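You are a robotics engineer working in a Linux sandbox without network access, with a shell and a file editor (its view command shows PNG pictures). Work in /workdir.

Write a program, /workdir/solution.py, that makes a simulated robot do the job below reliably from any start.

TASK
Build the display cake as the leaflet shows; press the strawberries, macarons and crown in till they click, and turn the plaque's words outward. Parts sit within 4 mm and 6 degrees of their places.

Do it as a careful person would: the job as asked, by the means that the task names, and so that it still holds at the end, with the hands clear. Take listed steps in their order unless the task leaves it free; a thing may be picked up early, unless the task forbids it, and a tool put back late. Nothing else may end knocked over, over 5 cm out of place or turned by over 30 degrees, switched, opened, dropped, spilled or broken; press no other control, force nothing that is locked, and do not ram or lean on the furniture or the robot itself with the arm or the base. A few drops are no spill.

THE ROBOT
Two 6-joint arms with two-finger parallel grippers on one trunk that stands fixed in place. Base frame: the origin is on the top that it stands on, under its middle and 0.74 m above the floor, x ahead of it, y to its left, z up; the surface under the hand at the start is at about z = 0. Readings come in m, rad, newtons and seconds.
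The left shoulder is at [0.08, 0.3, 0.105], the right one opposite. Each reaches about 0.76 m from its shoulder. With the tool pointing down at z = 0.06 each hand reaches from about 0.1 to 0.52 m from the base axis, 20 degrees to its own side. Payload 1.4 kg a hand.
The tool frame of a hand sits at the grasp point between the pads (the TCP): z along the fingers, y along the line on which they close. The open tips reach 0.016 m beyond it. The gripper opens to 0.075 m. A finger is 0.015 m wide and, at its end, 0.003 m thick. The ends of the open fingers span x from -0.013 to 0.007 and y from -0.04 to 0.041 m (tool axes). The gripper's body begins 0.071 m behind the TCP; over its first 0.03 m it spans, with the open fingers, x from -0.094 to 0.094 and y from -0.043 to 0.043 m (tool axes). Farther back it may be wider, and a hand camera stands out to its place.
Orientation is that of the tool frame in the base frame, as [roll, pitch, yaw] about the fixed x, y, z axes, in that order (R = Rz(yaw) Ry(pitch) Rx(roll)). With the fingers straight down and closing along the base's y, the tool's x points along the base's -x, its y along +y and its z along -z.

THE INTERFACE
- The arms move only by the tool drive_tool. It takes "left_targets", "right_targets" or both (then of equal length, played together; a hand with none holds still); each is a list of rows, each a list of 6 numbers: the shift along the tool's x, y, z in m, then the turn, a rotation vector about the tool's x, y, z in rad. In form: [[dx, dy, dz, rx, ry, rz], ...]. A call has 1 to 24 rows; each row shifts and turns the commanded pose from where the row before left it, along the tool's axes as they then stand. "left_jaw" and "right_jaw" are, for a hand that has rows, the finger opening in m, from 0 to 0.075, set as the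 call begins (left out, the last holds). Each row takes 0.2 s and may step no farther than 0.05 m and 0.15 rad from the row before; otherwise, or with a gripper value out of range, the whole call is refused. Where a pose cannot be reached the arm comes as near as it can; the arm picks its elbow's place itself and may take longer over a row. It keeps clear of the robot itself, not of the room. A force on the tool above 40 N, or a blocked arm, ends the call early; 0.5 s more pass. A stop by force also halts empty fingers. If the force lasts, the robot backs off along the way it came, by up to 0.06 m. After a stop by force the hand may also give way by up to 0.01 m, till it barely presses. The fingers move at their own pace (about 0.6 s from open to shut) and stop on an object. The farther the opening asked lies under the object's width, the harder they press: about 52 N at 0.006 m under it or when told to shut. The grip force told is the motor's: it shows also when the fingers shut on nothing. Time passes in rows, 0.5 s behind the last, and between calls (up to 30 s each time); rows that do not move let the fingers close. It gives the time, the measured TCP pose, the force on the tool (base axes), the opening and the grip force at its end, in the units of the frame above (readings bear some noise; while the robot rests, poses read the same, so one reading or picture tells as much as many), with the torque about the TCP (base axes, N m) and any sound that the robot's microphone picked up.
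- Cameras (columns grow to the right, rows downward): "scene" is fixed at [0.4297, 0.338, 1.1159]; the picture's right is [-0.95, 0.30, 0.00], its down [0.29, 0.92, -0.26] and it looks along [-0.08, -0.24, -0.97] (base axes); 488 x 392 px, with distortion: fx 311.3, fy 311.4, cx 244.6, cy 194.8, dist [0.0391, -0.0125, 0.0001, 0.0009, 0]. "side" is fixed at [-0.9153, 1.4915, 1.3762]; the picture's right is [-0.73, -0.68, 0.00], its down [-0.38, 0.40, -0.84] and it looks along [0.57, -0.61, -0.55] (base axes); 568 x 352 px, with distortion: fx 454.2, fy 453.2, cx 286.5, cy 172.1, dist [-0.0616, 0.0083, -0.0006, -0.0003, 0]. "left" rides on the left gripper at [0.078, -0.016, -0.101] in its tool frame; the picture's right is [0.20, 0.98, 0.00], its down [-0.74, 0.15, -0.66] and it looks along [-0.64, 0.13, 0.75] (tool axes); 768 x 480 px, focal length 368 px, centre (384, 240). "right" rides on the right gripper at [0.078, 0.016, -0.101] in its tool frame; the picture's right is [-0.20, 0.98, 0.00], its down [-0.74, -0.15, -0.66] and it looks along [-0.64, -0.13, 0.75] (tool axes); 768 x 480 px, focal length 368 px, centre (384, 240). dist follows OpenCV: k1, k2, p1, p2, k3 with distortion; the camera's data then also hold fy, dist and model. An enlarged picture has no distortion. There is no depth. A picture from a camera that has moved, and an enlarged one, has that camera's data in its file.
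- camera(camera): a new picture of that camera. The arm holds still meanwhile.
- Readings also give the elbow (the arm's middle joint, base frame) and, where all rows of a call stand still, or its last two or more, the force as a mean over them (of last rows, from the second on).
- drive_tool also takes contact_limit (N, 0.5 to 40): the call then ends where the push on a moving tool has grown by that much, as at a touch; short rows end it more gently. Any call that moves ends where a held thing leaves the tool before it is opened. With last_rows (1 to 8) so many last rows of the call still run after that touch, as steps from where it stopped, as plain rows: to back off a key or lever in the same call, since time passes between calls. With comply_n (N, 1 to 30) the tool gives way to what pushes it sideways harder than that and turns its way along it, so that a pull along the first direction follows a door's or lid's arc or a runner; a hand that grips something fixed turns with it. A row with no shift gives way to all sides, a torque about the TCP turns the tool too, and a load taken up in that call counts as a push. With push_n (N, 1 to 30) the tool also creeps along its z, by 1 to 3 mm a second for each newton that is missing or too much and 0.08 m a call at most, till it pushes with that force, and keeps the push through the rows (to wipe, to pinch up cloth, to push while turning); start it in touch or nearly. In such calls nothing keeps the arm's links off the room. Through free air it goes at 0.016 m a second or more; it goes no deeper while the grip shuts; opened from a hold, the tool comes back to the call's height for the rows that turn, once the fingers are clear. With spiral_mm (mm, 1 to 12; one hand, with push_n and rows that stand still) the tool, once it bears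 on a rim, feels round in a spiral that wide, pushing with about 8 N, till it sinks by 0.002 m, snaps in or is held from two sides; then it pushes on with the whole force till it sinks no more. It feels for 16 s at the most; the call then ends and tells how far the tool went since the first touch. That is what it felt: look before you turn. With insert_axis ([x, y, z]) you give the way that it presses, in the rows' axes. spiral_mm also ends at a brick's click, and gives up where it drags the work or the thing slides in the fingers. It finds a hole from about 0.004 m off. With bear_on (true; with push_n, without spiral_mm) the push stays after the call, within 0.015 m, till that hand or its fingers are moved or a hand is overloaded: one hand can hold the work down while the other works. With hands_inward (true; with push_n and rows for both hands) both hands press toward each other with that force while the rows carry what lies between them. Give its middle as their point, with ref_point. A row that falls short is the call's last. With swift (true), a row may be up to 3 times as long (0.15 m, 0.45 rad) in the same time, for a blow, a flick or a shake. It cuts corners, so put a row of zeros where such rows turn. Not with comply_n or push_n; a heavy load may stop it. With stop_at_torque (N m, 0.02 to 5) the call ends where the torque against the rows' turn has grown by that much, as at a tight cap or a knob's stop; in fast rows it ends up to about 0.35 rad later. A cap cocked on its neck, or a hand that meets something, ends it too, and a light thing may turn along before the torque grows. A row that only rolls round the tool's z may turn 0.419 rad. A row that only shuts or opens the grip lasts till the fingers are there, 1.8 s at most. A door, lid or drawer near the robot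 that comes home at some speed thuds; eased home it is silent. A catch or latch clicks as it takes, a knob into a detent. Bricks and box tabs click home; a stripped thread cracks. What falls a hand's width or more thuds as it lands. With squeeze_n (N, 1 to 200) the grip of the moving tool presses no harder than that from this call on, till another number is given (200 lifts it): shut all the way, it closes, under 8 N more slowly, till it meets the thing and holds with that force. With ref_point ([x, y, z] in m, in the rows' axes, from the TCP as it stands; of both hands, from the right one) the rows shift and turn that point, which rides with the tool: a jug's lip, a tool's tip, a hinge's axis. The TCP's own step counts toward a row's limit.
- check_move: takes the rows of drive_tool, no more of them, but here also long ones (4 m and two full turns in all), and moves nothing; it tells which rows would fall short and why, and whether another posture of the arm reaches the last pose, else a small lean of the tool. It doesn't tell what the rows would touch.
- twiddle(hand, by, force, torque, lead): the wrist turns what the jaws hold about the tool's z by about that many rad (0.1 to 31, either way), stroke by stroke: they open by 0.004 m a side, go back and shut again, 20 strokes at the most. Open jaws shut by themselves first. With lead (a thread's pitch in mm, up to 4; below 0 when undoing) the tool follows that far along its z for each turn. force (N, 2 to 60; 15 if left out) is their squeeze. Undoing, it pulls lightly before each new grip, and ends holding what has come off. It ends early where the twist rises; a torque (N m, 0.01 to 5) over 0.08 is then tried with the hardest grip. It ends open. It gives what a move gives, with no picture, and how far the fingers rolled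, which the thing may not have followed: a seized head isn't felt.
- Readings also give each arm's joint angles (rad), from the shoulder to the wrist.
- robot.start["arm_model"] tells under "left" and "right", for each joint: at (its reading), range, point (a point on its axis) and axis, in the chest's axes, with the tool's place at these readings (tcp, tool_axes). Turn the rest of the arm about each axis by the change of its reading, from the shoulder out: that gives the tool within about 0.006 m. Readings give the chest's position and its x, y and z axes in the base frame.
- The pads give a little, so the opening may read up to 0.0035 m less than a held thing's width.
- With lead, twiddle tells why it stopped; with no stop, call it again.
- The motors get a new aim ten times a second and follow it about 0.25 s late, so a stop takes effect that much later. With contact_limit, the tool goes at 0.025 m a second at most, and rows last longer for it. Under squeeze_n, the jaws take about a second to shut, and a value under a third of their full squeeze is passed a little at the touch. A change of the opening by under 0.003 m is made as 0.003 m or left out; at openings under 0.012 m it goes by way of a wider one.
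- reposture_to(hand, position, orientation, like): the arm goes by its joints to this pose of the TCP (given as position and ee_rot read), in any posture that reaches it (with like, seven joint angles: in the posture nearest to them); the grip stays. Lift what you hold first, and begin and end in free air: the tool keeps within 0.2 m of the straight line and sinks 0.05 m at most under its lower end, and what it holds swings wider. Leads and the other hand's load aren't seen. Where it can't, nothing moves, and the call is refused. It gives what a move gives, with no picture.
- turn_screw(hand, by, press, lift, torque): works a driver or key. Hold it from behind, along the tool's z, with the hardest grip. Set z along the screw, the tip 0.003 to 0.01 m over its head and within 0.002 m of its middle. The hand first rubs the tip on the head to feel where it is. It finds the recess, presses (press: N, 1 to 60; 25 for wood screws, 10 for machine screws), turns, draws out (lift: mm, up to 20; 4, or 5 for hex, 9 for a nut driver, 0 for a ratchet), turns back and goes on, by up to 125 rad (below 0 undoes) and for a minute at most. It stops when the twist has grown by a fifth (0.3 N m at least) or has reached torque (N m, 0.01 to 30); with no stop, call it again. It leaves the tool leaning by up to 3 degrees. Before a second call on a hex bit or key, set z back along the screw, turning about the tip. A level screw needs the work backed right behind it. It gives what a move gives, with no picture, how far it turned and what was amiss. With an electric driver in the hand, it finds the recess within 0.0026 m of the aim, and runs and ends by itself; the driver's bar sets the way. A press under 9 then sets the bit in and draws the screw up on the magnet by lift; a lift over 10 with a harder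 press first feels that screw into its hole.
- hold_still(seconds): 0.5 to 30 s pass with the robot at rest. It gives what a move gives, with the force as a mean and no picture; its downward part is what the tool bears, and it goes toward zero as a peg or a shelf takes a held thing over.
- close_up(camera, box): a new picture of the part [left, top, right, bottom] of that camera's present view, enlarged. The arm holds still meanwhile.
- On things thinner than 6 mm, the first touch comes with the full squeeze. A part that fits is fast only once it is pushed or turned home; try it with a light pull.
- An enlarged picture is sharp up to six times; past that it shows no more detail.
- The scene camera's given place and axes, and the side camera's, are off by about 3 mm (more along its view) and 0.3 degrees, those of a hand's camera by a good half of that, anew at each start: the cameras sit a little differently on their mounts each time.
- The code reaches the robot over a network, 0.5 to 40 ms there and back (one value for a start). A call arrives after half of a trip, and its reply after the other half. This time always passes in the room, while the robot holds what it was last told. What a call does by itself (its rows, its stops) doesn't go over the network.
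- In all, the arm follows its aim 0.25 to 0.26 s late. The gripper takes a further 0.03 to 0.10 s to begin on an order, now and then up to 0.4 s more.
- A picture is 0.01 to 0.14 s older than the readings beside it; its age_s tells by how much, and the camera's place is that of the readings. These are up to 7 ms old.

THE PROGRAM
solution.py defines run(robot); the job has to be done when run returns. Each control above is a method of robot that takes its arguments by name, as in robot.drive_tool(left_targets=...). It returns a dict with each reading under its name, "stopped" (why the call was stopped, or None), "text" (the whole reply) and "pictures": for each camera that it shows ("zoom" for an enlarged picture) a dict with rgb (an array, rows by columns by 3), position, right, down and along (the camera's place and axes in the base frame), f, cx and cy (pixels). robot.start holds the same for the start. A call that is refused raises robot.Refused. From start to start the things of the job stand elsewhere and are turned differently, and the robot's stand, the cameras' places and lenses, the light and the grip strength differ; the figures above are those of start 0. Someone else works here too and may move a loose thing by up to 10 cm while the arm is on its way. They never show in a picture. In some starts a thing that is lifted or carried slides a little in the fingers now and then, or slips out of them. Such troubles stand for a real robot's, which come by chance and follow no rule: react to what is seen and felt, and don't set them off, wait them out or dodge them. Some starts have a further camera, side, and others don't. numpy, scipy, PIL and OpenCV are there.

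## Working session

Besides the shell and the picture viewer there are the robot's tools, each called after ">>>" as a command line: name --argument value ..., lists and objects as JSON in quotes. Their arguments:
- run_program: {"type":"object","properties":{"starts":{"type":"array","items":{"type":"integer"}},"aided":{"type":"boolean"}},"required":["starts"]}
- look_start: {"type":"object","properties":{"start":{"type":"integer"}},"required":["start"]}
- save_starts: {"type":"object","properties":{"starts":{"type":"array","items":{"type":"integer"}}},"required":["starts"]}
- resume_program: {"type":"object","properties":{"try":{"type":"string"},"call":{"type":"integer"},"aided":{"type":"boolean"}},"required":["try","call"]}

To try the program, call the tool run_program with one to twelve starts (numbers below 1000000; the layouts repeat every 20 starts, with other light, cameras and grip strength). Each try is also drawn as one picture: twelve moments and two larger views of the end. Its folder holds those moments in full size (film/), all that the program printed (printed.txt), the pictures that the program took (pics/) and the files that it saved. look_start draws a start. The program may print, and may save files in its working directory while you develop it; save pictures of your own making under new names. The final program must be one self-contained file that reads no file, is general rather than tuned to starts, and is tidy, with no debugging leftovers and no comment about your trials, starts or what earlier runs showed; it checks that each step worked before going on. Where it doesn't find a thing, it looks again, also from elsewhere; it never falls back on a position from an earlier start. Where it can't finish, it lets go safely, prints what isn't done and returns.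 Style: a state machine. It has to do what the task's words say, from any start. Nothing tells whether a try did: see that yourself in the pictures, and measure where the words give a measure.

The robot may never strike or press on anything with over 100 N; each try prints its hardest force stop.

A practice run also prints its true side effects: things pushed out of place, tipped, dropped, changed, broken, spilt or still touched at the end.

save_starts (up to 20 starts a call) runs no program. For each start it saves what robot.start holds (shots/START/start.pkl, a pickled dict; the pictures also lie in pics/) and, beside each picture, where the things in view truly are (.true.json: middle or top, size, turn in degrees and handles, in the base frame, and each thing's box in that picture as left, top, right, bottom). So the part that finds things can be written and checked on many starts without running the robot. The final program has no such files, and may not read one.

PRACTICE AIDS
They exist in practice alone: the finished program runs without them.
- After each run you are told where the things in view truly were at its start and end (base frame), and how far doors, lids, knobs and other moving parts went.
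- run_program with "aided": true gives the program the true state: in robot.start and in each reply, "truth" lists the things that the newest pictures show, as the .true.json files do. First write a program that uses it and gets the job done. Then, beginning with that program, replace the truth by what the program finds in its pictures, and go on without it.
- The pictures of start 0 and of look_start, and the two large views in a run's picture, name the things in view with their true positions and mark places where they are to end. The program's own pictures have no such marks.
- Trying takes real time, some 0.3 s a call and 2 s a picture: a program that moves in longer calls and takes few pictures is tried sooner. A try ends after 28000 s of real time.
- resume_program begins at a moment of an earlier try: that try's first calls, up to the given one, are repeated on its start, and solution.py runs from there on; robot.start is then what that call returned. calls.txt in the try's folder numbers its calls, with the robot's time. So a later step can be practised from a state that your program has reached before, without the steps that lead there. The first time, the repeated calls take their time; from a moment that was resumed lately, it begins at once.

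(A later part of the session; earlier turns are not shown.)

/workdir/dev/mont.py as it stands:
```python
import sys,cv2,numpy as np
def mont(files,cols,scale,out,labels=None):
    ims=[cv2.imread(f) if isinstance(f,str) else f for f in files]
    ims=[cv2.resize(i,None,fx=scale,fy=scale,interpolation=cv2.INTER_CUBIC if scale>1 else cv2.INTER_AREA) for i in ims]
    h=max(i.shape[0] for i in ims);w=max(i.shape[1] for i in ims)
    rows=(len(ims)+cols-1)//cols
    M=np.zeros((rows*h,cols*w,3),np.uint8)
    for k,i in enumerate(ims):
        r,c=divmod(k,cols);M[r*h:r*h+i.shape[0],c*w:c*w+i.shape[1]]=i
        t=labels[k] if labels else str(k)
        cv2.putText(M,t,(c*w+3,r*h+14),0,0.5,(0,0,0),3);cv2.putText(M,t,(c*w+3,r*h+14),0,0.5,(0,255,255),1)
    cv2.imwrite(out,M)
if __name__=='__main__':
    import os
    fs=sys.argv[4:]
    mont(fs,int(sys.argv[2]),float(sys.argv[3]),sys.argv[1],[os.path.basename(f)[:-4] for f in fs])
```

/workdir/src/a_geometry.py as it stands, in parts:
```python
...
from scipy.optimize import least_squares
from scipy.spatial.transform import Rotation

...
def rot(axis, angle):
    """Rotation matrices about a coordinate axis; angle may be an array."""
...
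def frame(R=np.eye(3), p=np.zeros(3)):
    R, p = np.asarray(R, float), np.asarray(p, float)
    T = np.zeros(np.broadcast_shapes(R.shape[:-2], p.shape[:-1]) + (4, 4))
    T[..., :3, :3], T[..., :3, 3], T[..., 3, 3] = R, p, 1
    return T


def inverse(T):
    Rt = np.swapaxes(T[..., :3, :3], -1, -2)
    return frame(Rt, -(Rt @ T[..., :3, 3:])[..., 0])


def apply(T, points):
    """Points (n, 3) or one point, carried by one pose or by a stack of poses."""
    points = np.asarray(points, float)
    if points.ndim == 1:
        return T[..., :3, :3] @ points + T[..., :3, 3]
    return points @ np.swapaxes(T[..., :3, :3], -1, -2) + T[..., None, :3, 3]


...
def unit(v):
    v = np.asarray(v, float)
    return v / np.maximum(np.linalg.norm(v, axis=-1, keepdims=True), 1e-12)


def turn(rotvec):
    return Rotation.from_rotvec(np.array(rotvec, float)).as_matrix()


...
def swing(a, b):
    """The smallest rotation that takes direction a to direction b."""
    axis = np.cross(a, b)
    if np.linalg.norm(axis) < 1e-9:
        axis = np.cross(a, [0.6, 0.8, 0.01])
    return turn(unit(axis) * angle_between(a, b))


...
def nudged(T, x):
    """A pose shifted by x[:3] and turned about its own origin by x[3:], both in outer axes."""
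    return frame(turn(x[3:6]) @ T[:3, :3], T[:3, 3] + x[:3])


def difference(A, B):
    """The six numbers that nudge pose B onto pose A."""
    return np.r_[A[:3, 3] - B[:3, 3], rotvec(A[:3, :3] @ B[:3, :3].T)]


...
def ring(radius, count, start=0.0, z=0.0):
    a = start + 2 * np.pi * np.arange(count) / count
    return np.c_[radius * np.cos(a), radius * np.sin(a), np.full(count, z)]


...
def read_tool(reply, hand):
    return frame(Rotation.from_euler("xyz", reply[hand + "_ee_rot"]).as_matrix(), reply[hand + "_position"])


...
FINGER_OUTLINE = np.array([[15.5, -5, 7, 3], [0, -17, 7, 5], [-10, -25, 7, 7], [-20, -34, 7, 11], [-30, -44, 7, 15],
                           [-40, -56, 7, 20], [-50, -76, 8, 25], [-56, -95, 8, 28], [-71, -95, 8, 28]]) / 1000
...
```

View /workdir/view/a.png

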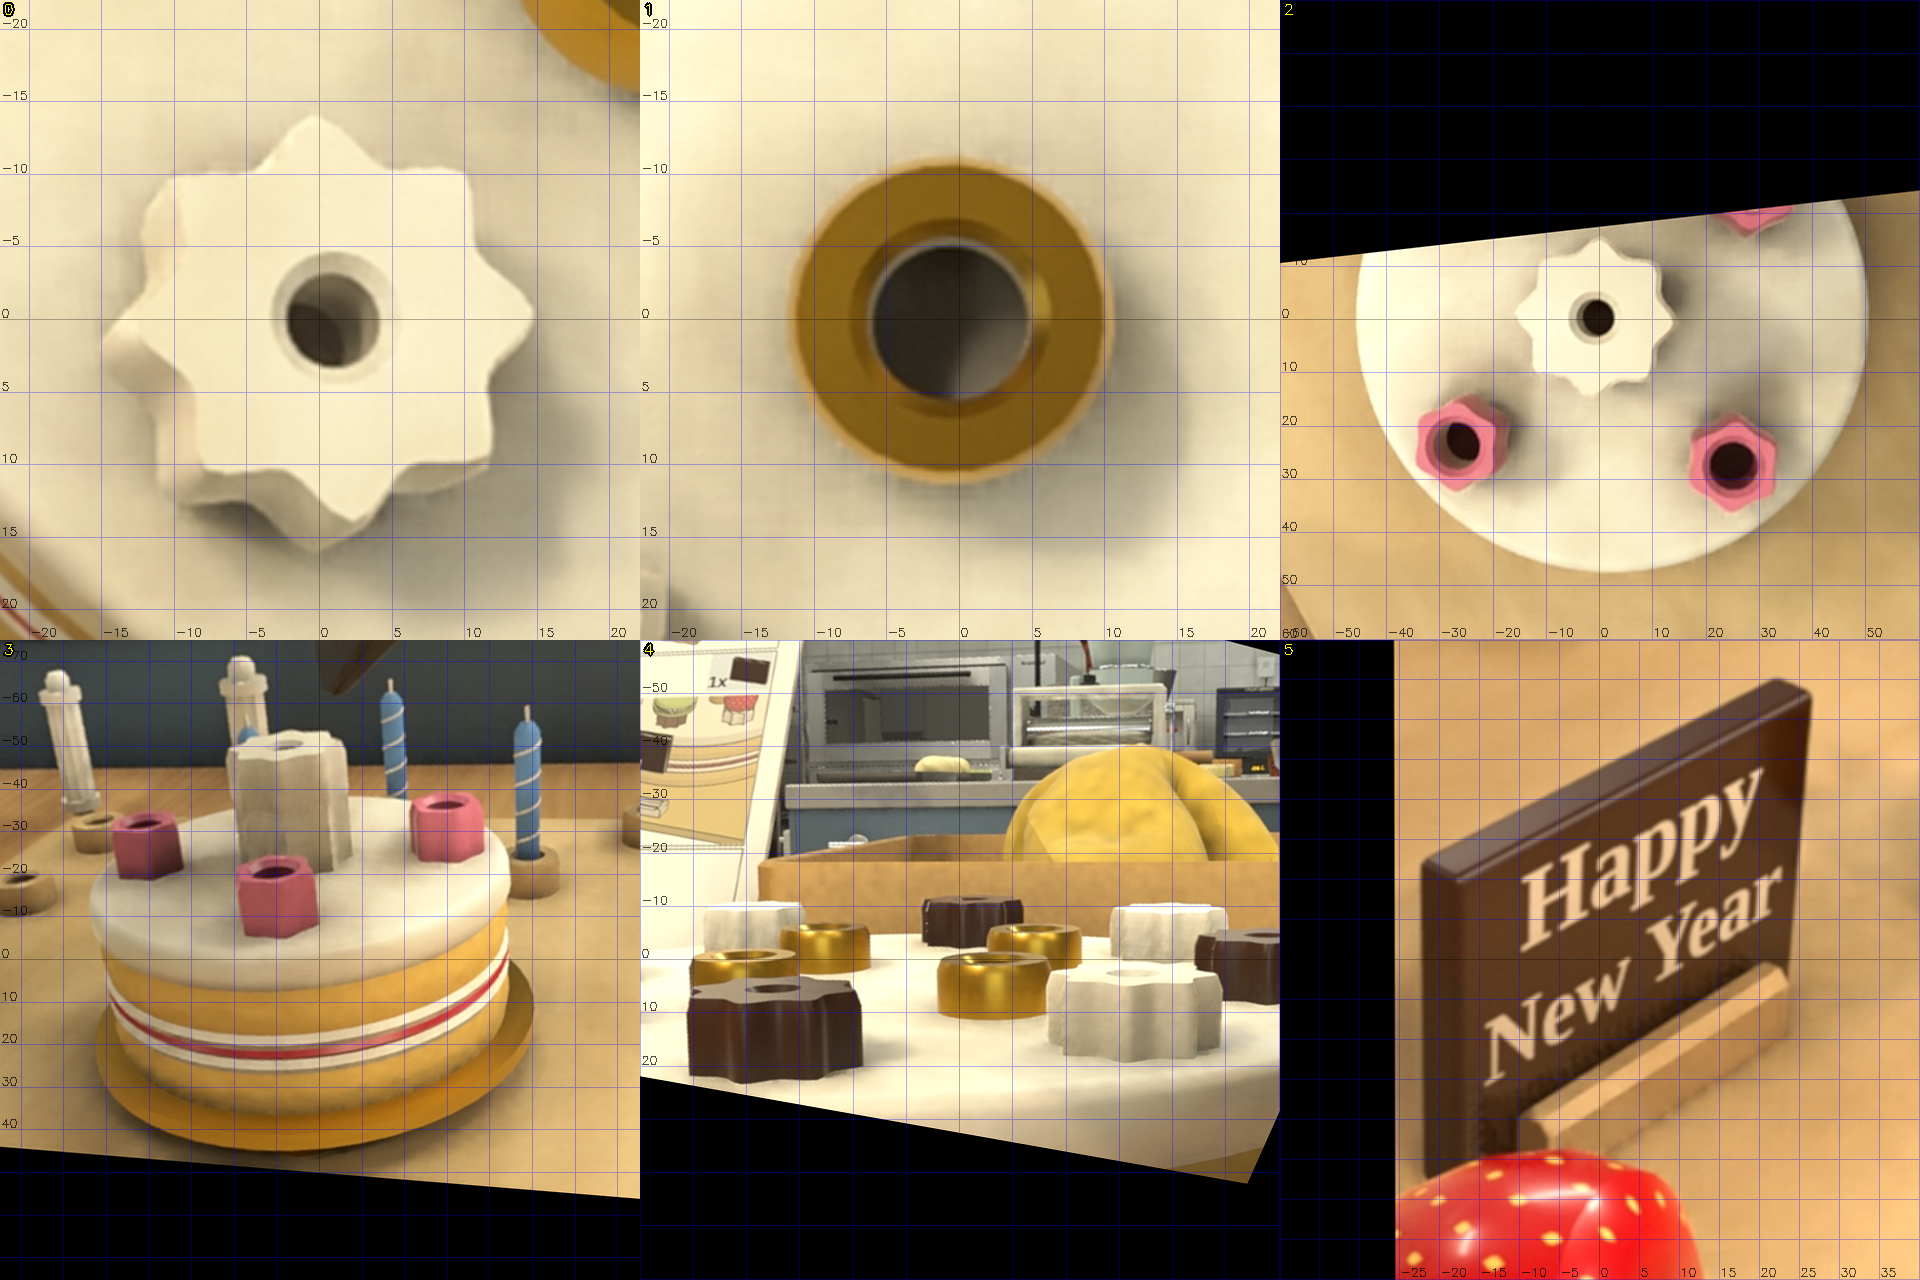

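```bash
cd /workdir
sed -i 's/^from scipy.spatial.transform import Rotation/from scipy.spatial import ConvexHull\nfrom scipy.spatial.transform import Rotation/' src/a_geometry.py
cat > src/b_shapes.py <<'E'


# ---------------------------------------------------------------- shapes of the things
# A shape is a list of convex pieces, each of one colour. Dimensions are in millimetres here.

COLOURS = ("white", "red", "green", "blue", "pink", "brown", "gold", "sponge", "wood", "dark", "other")
WHITE, RED, GREEN, BLUE, PINK, BROWN, GOLD, SPONGE, WOOD, DARK, UNKNOWN = range(len(COLOURS))


class Shape:
    """Convex pieces, with what is needed to cast rays at them and to trace their outlines."""

    def __init__(self, pieces, spacing=0.0015):
        self.pieces, edges = [], []
        for index, (points, colour) in enumerate(pieces):
            points = np.asarray(points, float) / 1000
            hull = ConvexHull(points)
            planes = hull.equations[np.unique(hull.equations.round(6), axis=0, return_index=True)[1]]
            centre = points.mean(0)
            self.pieces.append((points, planes, centre, np.linalg.norm(points - centre, axis=1).max(), colour))
            face, corner = np.nonzero(hull.neighbors > np.arange(len(hull.simplices))[:, None])
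            n1, n2 = hull.equations[face, :3], hull.equations[hull.neighbors[face, corner], :3]
            a, b = (points[hull.simplices[face, (corner + k) % 3]] for k in (1, 2))
            for i in np.nonzero(np.sum(n1 * n2, 1) < 1 - 1e-7)[0]:
                count = int(np.ceil(np.linalg.norm(b[i] - a[i]) / spacing))
                step = (b[i] - a[i]) / count
                edges += [np.r_[a[i] + (k + 0.5) * step, step, n1[i], n2[i], index] for k in range(count)]
        edges = np.array(edges)
        self.edge_at, self.edge_step, self.edge_n1, self.edge_n2 = (edges[:, k:k + 3] for k in (0, 3, 6, 9))
        self.edge_piece = edges[:, 12].astype(int)
        self.colours = np.array([piece[4] for piece in self.pieces])
        self.points = np.vstack([piece[0] for piece in self.pieces])
        self.centre = (self.points.min(0) + self.points.max(0)) / 2
        self.radius = np.linalg.norm(self.points - self.centre, axis=1).max()

    def cast(self, origin, directions):
        """For unit rays in the shape's frame: the distance to the first piece met, and its index."""
        nearest, which = np.full(len(directions), np.inf), np.full(len(directions), -1)
        for index, (_, planes, centre, radius, _) in enumerate(self.pieces):
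            offset = centre - origin
            rays = np.nonzero((directions @ offset) ** 2 > offset @ offset - radius ** 2)[0]
            if not len(rays):
                continue
            slope = directions[rays] @ planes[:, :3].T
            t = -(planes[:, :3] @ origin + planes[:, 3]) / np.where(np.abs(slope) < 1e-9, 1e-9, slope)
            enter, leave = np.where(slope < 0, t, -np.inf).max(1), np.where(slope >= 0, t, np.inf).min(1)
            hit = (enter < leave) & (enter > 0) & (enter < nearest[rays])
            nearest[rays[hit]], which[rays[hit]] = enter[hit], index
        return nearest, which


def lathe(profile, sides=24, at=(0, 0)):
    """Corner points of a solid of revolution, from (radius, z) pairs."""
    grow = np.pi / sides / np.sin(np.pi / sides)
    return np.vstack([ring(r * grow, sides, 0, z) for r, z in profile]) + [at[0], at[1], 0]


def drum(radius, low, high, sides=24, at=(0, 0)):
    return lathe([(radius, low), (radius, high)], sides, at)


def prism(radius, sides, start, low, high, at=(0, 0)):
    return np.vstack([ring(radius, sides, start, z) for z in (low, high)]) + [at[0], at[1], 0]


def block(x, y, z):
    return np.array([(a, b, c) for a in x for b in y for c in z], float)


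def rosette(radius, low, high, colour, at=(0, 0)):
    return [(prism(radius, 4, start, low, high, at), colour) for start in (0, np.pi / 4)]


def hole(radius, z, at=(0, 0)):
    return drum(radius, z - 0.5, z + 0.02, 16, at), DARK


def cake_pieces(g):
    pieces = [(block((g['near'], g['far']), (-120, 120), (0, g['board'])), GOLD),
              (drum(g['rs'], g['board'], g['ice'], 64), SPONGE),
              (lathe([(g['R'], g['ice']), (g['R'], g['top'] - g['bev']), (g['R'] - g['bev'], g['top'])], 64), WHITE),
              (drum(g['rs'] + 0.3, g['jam'] - g['cw'], g['jam'] + g['cw'], 64), WHITE),
              (drum(g['rs'] + 0.5, g['jam'] - g['jw'], g['jam'] + g['jw'], 64), RED)]
    for at in ring(g['rc'], 4):
        pieces += rosette(g['star'], g['top'], g['H'], BROWN, at)
    for at in ring(g['rw'], 4, np.pi / 4):
        pieces += rosette(g['star'], g['top'], g['H'], WHITE, at) + [hole(g['hole'], g['H'] - 0.5, at)]
        pieces[-1] = hole(g['hole'], g['H'], at)
    for at in ring(g['rg'], 4, np.pi / 4):
        pieces.append((drum(g['sock'], g['top'], g['Hg'], 24, at), GOLD))
    pieces.append((block((g['hx'] - g['hw'], g['hx'] + g['hw']), (-g['hl'], g['hl']), (g['board'], g['hh'])), WHITE))
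    return pieces


G0 = dict(near=-160, far=110, board=6, rs=99, R=100, ice=57, top=65, bev=2, jam=32, cw=5, jw=1.5, rc=77, rw=77, star=14, H=78,
          hole=3.3, rg=36, sock=11, Hg=75, hx=-143, hw=8.5, hl=34, hh=18)
CAKE = Shape(cake_pieces(G0), 0.003)


def finger_shape():
    pieces = []
    for rows in (FINGER_OUTLINE[:4], FINGER_OUTLINE[3:6], FINGER_OUTLINE[5:7], FINGER_OUTLINE[6:]):
        pieces.append((np.vstack([block((low, high), (0, thick), (z,)) for z, low, high, thick in rows * 1000]), DARK))
    return pieces


FINGER_SHAPES = (Shape(finger_shape(), 0.003), Shape([(p * [1, -1, 1], c) for p, c in finger_shape()], 0.003))
PALM_SHAPE = Shape([(block((-95, 9), (-66, 66), (-90, -64)), DARK), (drum(30, -200, -90, 12, (-44, 0)), DARK)], 0.02)


def hand_bodies(tool, opening):
    """The hand as (shape, pose) pairs."""
    return [(shape, tool @ frame(p=[0, sign * opening / 2, 0])) for shape, sign in zip(FINGER_SHAPES, (1, -1))] + [
        (PALM_SHAPE, tool)]
E
cat > src/c_vision.py <<'E'


# ---------------------------------------------------------------- pictures

# Typical looks: colour, weight, then the mean and the spread of
# (log red/green, log blue/green, log brightness), all relative to white icing.
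LOOKS = [
    (WHITE, 1.0, (0.02, -0.04, -0.15), (0.05, 0.08, 0.3)),
    (RED, 1.0, (1.4, 0.1, -0.8), (0.5, 0.2, 0.4)),
    (GREEN, 1.0, (-0.12, -0.6, -0.5), (0.07, 0.15, 0.35)),
    (BLUE, 1.0, (-0.4, 0.3, -0.6), (0.12, 0.12, 0.3)),
    (PINK, 1.0, (0.65, 0.25, -0.5), (0.15, 0.1, 0.3)),
    (BROWN, 1.0, (0.4, -0.08, -1.4), (0.15, 0.1, 0.4)),
    (GOLD, 1.0, (0.25, -1.05, -0.7), (0.12, 0.3, 0.4)),
    (SPONGE, 1.0, (0.24, -0.65, -0.45), (0.05, 0.12, 0.3)),
    (WOOD, 2.0, (0.23, -0.35, -0.4), (0.08, 0.1, 0.3)),
    (DARK, 1.0, (0.02, 0.0, -1.6), (0.08, 0.1, 0.5)),
    (UNKNOWN, 1.0, (0.0, 0.0, -0.8), (0.6, 0.6, 0.9)),
]


def colour_features(rgb, white):
    c = np.log(np.asarray(rgb, np.float32) / np.float32(white) + np.float32(0.05))
    return np.stack([c[..., 0] - c[..., 1], c[..., 2] - c[..., 1], c.mean(-1)], -1)


def colour_odds(rgb, white):
    """For each pixel, how probable each colour is."""
    features = colour_features(rgb, white)
    odds = np.full(features.shape[:-1] + (len(COLOURS),), 1e-12, np.float32)
    for colour, weight, mean, spread in LOOKS:
        z = (features - np.float32(mean)) / np.float32(spread)
        odds[..., colour] += weight / np.prod(spread) * np.exp(-0.5 * np.einsum("...k,...k", z, z))
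    return odds / odds.sum(-1, keepdims=True)


def camera_pose(picture):
    axes = np.c_[picture["right"], picture["down"], picture["along"]]
    u, _, vt = np.linalg.svd(axes)
    return frame(u @ vt, picture["position"])


def sample(image, pixels):
    """Bilinear values of an image at an (n, m, 2) array of pixels."""
    pixels = np.asarray(pixels, np.float32)
    return cv2.remap(image, pixels[..., 0], pixels[..., 1], cv2.INTER_LINEAR, borderMode=cv2.BORDER_REPLICATE)


class View:
    """A picture, the pose of its camera and the robot's own parts that may hide things in it."""

    def __init__(self, picture, pose, white, screens=()):
        self.rgb = np.asarray(picture["rgb"], np.float32)
        self.f, self.centre = picture["f"], np.array([picture["cx"], picture["cy"]]) - 0.5
        self.size = np.array(self.rgb.shape[1::-1])
        self.pose, self.white = pose, white
        self._screens = [(shape, inverse(pose) @ T) for shape, T in screens]
        self._odds = None

    @property
    def screens(self):
        return [(shape, self.pose @ T) for shape, T in self._screens]

    @property
    def eye(self):
        return self.pose[:3, 3]

    @property
    def odds(self):
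        if self._odds is None:
            self._odds = colour_odds(cv2.GaussianBlur(self.rgb, (0, 0), 0.7), self.white)
        return self._odds

    def project(self, points):
        local = (points - self.eye) @ self.pose[:3, :3]
        return local[..., :2] / np.maximum(local[..., 2:], 1e-3) * self.f + self.centre

    def rays(self, pixels):
        xy = (np.asarray(pixels, float) - self.centre) / self.f
        return unit(np.concatenate([xy, np.ones_like(xy[..., :1])], -1)) @ self.pose[:3, :3].T

    def on_level(self, pixels, z):
        rays = self.rays(pixels)
        return self.eye + rays * (z - self.eye[2]) / np.minimum(rays[..., 2:], -1e-3)

    def shows(self, pixels, margin=0):
        return np.all((pixels >= margin) & (pixels <= self.size - 1 - margin), -1)

    def first_hits(self, rays, bodies):
        """For each ray the body, piece and colour that it meets first (-1, -1, UNKNOWN for none), and how far."""
        nearest = np.full(len(rays), np.inf)
        body, piece, colour = np.full(len(rays), -1), np.full(len(rays), -1), np.full(len(rays), UNKNOWN)
        for index, (shape, T) in enumerate(bodies):
            offset = apply(T, shape.centre) - self.eye
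            near = np.nonzero((rays @ offset) ** 2 > offset @ offset - shape.radius ** 2)[0]
            if not len(near):
                continue
            t, which = shape.cast(apply(inverse(T), self.eye), rays[near] @ T[:3, :3])
            won = t < nearest[near]
            hit = near[won]
            nearest[hit], body[hit], piece[hit], colour[hit] = t[won], index, which[won], shape.colours[which[won]]
        return body, piece, colour, nearest

    def hidden(self, points, bodies=()):
        """Whether points lie outside the picture, or behind the robot or the bodies."""
        depth = self.first_hits(unit(points - self.eye), list(bodies) + self.screens)[3]
        return ~self.shows(self.project(points)) | (depth < np.linalg.norm(points - self.eye, axis=1) - 0.001)


def outline(view, shape, pose, others=(), most=500):
    """Visible colour edges of a shape: points in its frame, normals in the picture, colours in and out, lengths."""
    to_eye = apply(inverse(pose), view.eye) - shape.edge_at
    edge = np.nonzero(np.sum(shape.edge_n1 * to_eye, 1) * np.sum(shape.edge_n2 * to_eye, 1) < 0)[0]
    edge = edge[view.shows(view.project(apply(pose, shape.edge_at[edge])), 4)]
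    across = np.cross(shape.edge_step[edge], to_eye[edge])
    length = view.f * np.linalg.norm(across, axis=1) / np.sum(to_eye[edge] ** 2, 1)
    pitch = max(length.sum() / most, 2.0)
    chosen = np.diff(np.floor(np.cumsum(length) / pitch), prepend=0) > 0
    edge, across = edge[chosen], unit(across[chosen])
    across *= np.sign(np.sum(across * (shape.edge_n1[edge] + shape.edge_n2[edge]), 1))[:, None]
    across, rays = across @ pose[:3, :3].T, unit(-to_eye[edge]) @ pose[:3, :3].T
    probes = unit(np.vstack([rays + across * k / view.f for k in (-0.7, 1.5, -3.0, 4.0)]))
    bodies = [(shape, pose)] + list(others) + view.screens
    body, piece, colour, depth = (a.reshape(4, -1) for a in view.first_hits(probes, bodies))
    in_front = (body[1:] > 0) & (depth[1:] < np.linalg.norm(to_eye[edge], axis=1) - 0.003)
    keep = (body[0] == 0) & (piece[0] == shape.edge_piece[edge]) & (colour[0] != colour[1]) & ~in_front.any(0)
    normals = unit((across @ view.pose[:3, :3])[:, :2])
    return shape.edge_at[edge][keep], normals[keep], colour[0][keep], colour[1][keep]


def find_edges(view, pixels, normals, inside, outside, reach):
    """Along each normal, the offset of the best step from the inner to the outer colour, and its strength."""
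    if not len(pixels):
        return np.zeros(0), np.zeros(0)
    step = max(0.5, reach / 16)
    half, span = int(round(reach / step)), max(int(round(2.5 / step)), 2)
    along = np.arange(-half - span, half + span + 1) * step
    line = pixels[:, None] + along[:, None] * normals[:, None]
    tangent = normals[:, None, ::-1] * [1, -1]
    rgb = sum(sample(view.rgb, line + k * tangent) for k in (-1, 0, 1)) / 3
    odds = colour_odds(rgb, view.white)
    rows = np.arange(len(pixels))
    inner, outer = odds[rows, :, inside], odds[rows, :, outside] * (outside != UNKNOWN)[:, None]
    total = np.cumsum(np.pad(inner - 0.5 * outer, ((0, 0), (1, 0))), 1)
    at = np.arange(span, span + 2 * half + 1)
    drop = (total[:, at] - total[:, at - span] - total[:, at + span + 1] + total[:, at + 1]) / span
    best = at[np.argmax(drop * (1 - 0.35 * (along[at] / reach) ** 2), 1)]
    strength = np.clip(drop[rows, best - span], 0, 1)
    window = np.clip(best[:, None] + np.arange(-span, span + 1), 0, len(along) - 1)
    colours = rgb[rows[:, None], window]
    contrast = colours[:, -1] - colours[:, 0]
    slope = np.maximum(np.einsum("nkc,nc->nk", np.diff(colours, axis=1), contrast), 0) ** 2 + 1e-9
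    offset = np.sum(slope * (along[window][:, 1:] - step / 2), 1) / slope.sum(1)
    return offset, strength * np.clip(np.linalg.norm(contrast, axis=1) / 15, 0, 1)


class Fit:
    """A pose found in pictures, with its information matrix and the share of the outline that was seen there."""

    def __init__(self, pose, information, share, count):
        self.pose, self.information, self.share, self.count = pose, information, share, count


def fit_pose(views, shape, pose, others=(), reaches=(8, 4, 2.5), prior=None, spread=(0.02,) * 3 + (0.3,) * 3):
    """Move a pose till the shape's outline lies on the colour edges of the views.

    The pose is drawn to prior (or to where it began) within spread: six deviations, or a weight matrix.
    """
    prior = pose if prior is None else prior
    stiffness = np.diag(1 / np.square(spread)) if np.ndim(spread) == 1 else spread
    information, share, count = np.zeros((6, 6)), 0.0, 0
    for reach in reaches:
        matches = []
        for view in views:
            points, normals, inside, outside = outline(view, shape, pose, others)
            pixels = view.project(apply(pose, points))
            offset, strength = find_edges(view, pixels, normals, inside, outside, reach)
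            matches.append((view, points, normals, pixels + offset[:, None] * normals, strength))
        count = sum(len(match[1]) for match in matches)
        if count < 8:
            return Fit(pose, np.zeros((6, 6)), 0.0, count)
        for scale in np.geomspace(reach / 2, max(reach / 5, 0.6), 4):
            information, gradient, seen = np.zeros((6, 6)), np.zeros(6), 0.0
            for view, points, normals, found, strength in matches:
                world = apply(pose, points)
                pixels = view.project(world)
                error = np.sum((found - pixels) * normals, 1)
                depth = (world - view.eye) @ view.pose[:3, 2]
                pull = np.c_[normals * view.f, -np.sum(normals * (pixels - view.centre), 1)] / depth[:, None]
                pull = pull @ view.pose[:3, :3].T
                J = np.c_[pull, np.cross(world - pose[:3, 3], pull)]
                weight = np.where(strength > 0.15, strength, 0) / (1 + (error / scale) ** 2) ** 2 / (1 + scale ** 2)
                information += J.T @ (J * weight[:, None])
                gradient += J.T @ (weight * error)
                seen += np.sum((strength > 0.25) & (np.abs(error) < 1.5))
            pose = nudged(pose, np.linalg.solve(information + stiffness, gradient + stiffness @ difference(prior, pose)))
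            share = seen / count
    return Fit(pose, information, share, count)


def best_shift(view, shape, pose, others=(), reach=60, rolls=(0.0,)):
    """Swing a pose about the camera, by up to reach pixels, to where its colours agree best with the picture."""
    corners = view.project(apply(pose, shape.points))
    low, high = np.maximum(corners.min(0), -reach), np.minimum(corners.max(0), view.size + reach)
    if np.any(high - low < 4):
        return pose
    pitch = max(np.sqrt(np.prod(high - low) / 6000), 1.0)
    pixels = np.stack(np.meshgrid(*(np.arange(a, b, pitch) for a, b in zip(low, high))), -1).reshape(-1, 2)
    body, _, colour, _ = view.first_hits(view.rays(pixels), [(shape, pose)] + list(others))
    groups = [np.nonzero((body == 0) & (colour == c))[0] for c in set(shape.colours) - {DARK}]
    groups = [g[::max(len(g) // 100, 1)] for g in groups if len(g) > 5]
    if not groups:
        return pose
    weight = np.concatenate([np.full(len(g), min(1, len(g) / 40) / len(g)) for g in groups])
    pixels, colour = pixels[np.concatenate(groups)], colour[np.concatenate(groups)]
    step = max(reach / 15, 1.0)
    odds = ndimage.uniform_filter(view.odds, (int(step) | 1, int(step) | 1, 1))
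    shifts = np.stack(np.meshgrid(*[np.arange(-15, 16) * step] * 2), -1).reshape(-1, 2)
    middle, best = pixels.mean(0), (-np.inf, None, None)
    for roll in rolls:
        moved = np.rint(middle + (pixels - middle) @ rot(2, roll)[:2, :2].T + shifts[:, None]).astype(int)
        u, v = np.clip(moved[..., 0], 0, view.size[0] - 1), np.clip(moved[..., 1], 0, view.size[1] - 1)
        score = np.where(view.shows(moved), odds[v, u, colour] + 0.2 * odds[v, u, DARK], 0.2) @ weight
        if score.max() > best[0]:
            best = (score.max(), shifts[score.argmax()], roll)
    before, after = view.rays(middle), view.rays(middle + best[1])
    R = turn(after * best[2]) @ swing(before, after)
    return frame(R, view.eye - R @ view.eye) @ pose
E
cat > dev/lib.py <<'E'
import pickle,sys,glob,time
sys.path.insert(0,'/workdir/dev')
for _f in sorted(glob.glob('/workdir/src/*.py')): exec(compile(open(_f).read(),_f,'exec'))
from mont import mont
np.set_printoptions(precision=4,suppress=True,linewidth=200)
def draw(view,items,others=(),scale=1):
    im=np.ascontiguousarray(view.rgb[...,::-1]).astype('u1')
    if scale!=1: im=cv2.resize(im,None,fx=scale,fy=scale,interpolation=cv2.INTER_CUBIC)
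    for shape,pose in items:
        pts,n,i,o=outline(view,shape,pose,others,1500)
        if not len(pts): continue
        px=view.project(apply(pose,pts));off,st=find_edges(view,px,n,i,o,3)
        for p,of,s in zip(px,off,st):
            p=(p+0.5)*scale-0.5
            cv2.circle(im,(int(round(p[0])),int(round(p[1]))),1,(255,0,0) if s>0.25 and abs(of)<1.5 else (255,0,255),-1)
    return im
def guess_white(rgb):
    a=rgb.reshape(-1,3)[::7].astype(float);m=a.min(1);return np.median(a[m>np.percentile(m,95)],0)
E
cat > dev/t6.py <<'E'
exec(open('dev/lib.py').read())
out={};ims=[]
for s in (0,4,8):
    data,tr,mount=pickle.load(open(f'runs/007_start{s}/calib.pkl','rb'))
    C=frame(rot(2,np.radians(tr[0]['yaw']+90)),np.r_[tr[0]['centre'][:2],0])@frame(p=[0.025,0,0])
    for k,d in enumerate(data):
        t=time.time();h=d['hand'];p=d['pic']
        white=np.median([guess_white(e['pic']['rgb']) for e in data if e['hand']==h][:8],0) if k%30==0 else white
        v=View(p,camera_pose(p),white,hand_bodies(read_tool(d['reply'],h),0.075))
        P=best_shift(v,CAKE,C,reach=60,rolls=(-0.1,-0.05,0,0.05,0.1))
        f=fit_pose([v],CAKE,P,reaches=(14,10,6,4,2.5,2.5),spread=(0.05,)*3+(0.2,)*3)
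        out[s,k]=(f.pose,f.share,white,C)
        if k%6==0: print(s,k,round(f.share,2),f.count,difference(f.pose,C),white,round(time.time()-t,2))
        if k%15==0: ims.append(draw(v,[(CAKE,f.pose)]))
pickle.dump(out,open('dev/cakefits.pkl','wb'))
print(np.sort([o[1] for o in out.values()])[::10])
mont(ims[:9],3,0.85,'view/a.png')
E
python3 dev/t6.py
```

```text
0 0 0.7 256 [-0.0052 -0.0193  0.0081 -0.0841  0.0135  0.0217] [255.   243.5  216.25] 0.55
0 6 0.63 218 [-0.0083 -0.0145  0.003  -0.0598  0.0029  0.0232] [255.   243.5  216.25] 0.41
0 12 0.73 225 [ 0.0032 -0.0047  0.014  -0.0461 -0.012   0.0147] [255.   243.5  216.25] 0.34
0 18 0.66 235 [ 0.0066 -0.0054  0.0089 -0.0386 -0.001   0.0302] [255.   243.5  216.25] 0.36
0 24 0.75 197 [ 0.0037 -0.0077  0.0096 -0.0311  0.0007  0.0177] [255.   243.5  216.25] 0.36
0 30 0.81 240 [-0.0043  0.0015 -0.0147  0.0104  0.0375  0.0203] [237.5 229.  204. ] 0.45
0 36 0.72 208 [ 0.0042 -0.0281 -0.0252 -0.0695  0.0171  0.0132] [237.5 229.  204. ] 0.37
0 42 0.78 199 [-0.0139 -0.026  -0.0204 -0.0591  0.0525  0.0413] [237.5 229.  204. ] 0.37
0 48 0.55 247 [ 0.0225 -0.0252 -0.0126 -0.0762 -0.0316  0.0088] [237.5 229.  204. ] 0.35
0 54 0.79 249 [ 0.0134 -0.0362 -0.0179 -0.0725  0.0026  0.0236] [237.5 229.  204. ] 0.35
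4 0 0.88 190 [-0.0106  0.0094 -0.0112  0.0102  0.0677 -0.0023] [251.5 231.5 209. ] 0.41
4 6 0.69 247 [ 0.0131  0.0228 -0.0028  0.0467 -0.0222  0.0088] [251.5 231.5 209. ] 0.37
4 12 0.82 176 [-0.0085  0.0079 -0.0015  0.0099  0.059   0.0087] [251.5 231.5 209. ] 0.32
4 18 0.76 206 [0.0043 0.0243 0.0026 0.0526 0.0243 0.0033] [251.5 231.5 209. ] 0.34
4 24 0.88 210 [-0.0131 -0.0051 -0.0036 -0.0258  0.0634  0.0018] [251.5 231.5 209. ] 0.39
4 30 0.6 251 [ 0.0154  0.0246  0.039   0.1054 -0.062  -0.0493] [255. 255. 254.] 0.46
4 36 0.56 232 [ 0.0075  0.0249  0.0346  0.0858 -0.0737 -0.0027] [255. 255. 254.] 0.39
4 42 0.74 223 [ 0.0034  0.0153  0.0211  0.0425 -0.0667 -0.0137] [255. 255. 254.] 0.37
4 48 0.78 221 [ 0.0061  0.0037 -0.0006  0.0224 -0.0625  0.0008] [255. 255. 254.] 0.39
4 54 0.59 247 [ 0.025   0.0026  0.0078  0.004  -0.0613 -0.0176] [255. 255. 254.] 0.34
8 0 0.65 225 [-0.0145 -0.002  -0.0042 -0.0215  0.035  -0.0063] [255.  244.  209.5] 0.44
8 6 0.59 258 [-0.0091  0.0028 -0.0035 -0.0127  0.0429  0.0082] [255.  244.  209.5] 0.39
8 12 0.64 239 [-0.0123 -0.0028 -0.0029 -0.038   0.0273 -0.0146] [255.  244.  209.5] 0.35
8 18 0.62 247 [-0.0049 -0.0018  0.0085 -0.0496  0.0308  0.0118] [255.  244.  209.5] 0.36
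8 24 0.7 244 [-0.0152 -0.0062  0.009  -0.0311  0.019  -0.0184] [255.  244.  209.5] 0.36
8 30 0.68 193 [-0.0165  0.0013 -0.0013  0.0308  0.0891 -0.0537] [255. 255. 233.] 0.39
8 36 0.72 196 [-0.0136  0.0073  0.0039  0.0433  0.0889 -0.0359] [255. 255. 233.] 0.36
8 42 0.71 243 [ 0.0022 -0.0225 -0.0185 -0.0118  0.031  -0.0171] [255. 255. 233.] 0.36
8 48 0.74 195 [-0.0187 -0.006  -0.0114  0.019   0.1063 -0.0475] [255. 255. 233.] 0.36
8 54 0.75 212 [-0.0069 -0.0286 -0.011  -0.0317  0.0546 -0.0424] [255. 255. 233.] 0.35
[0.3831 0.563  0.6016 0.62   0.636  0.6481 0.6638 0.6806 0.6923 0.6966 0.7143 0.7215 0.7333 0.7411 0.7556 0.7778 0.802  0.8435]
```

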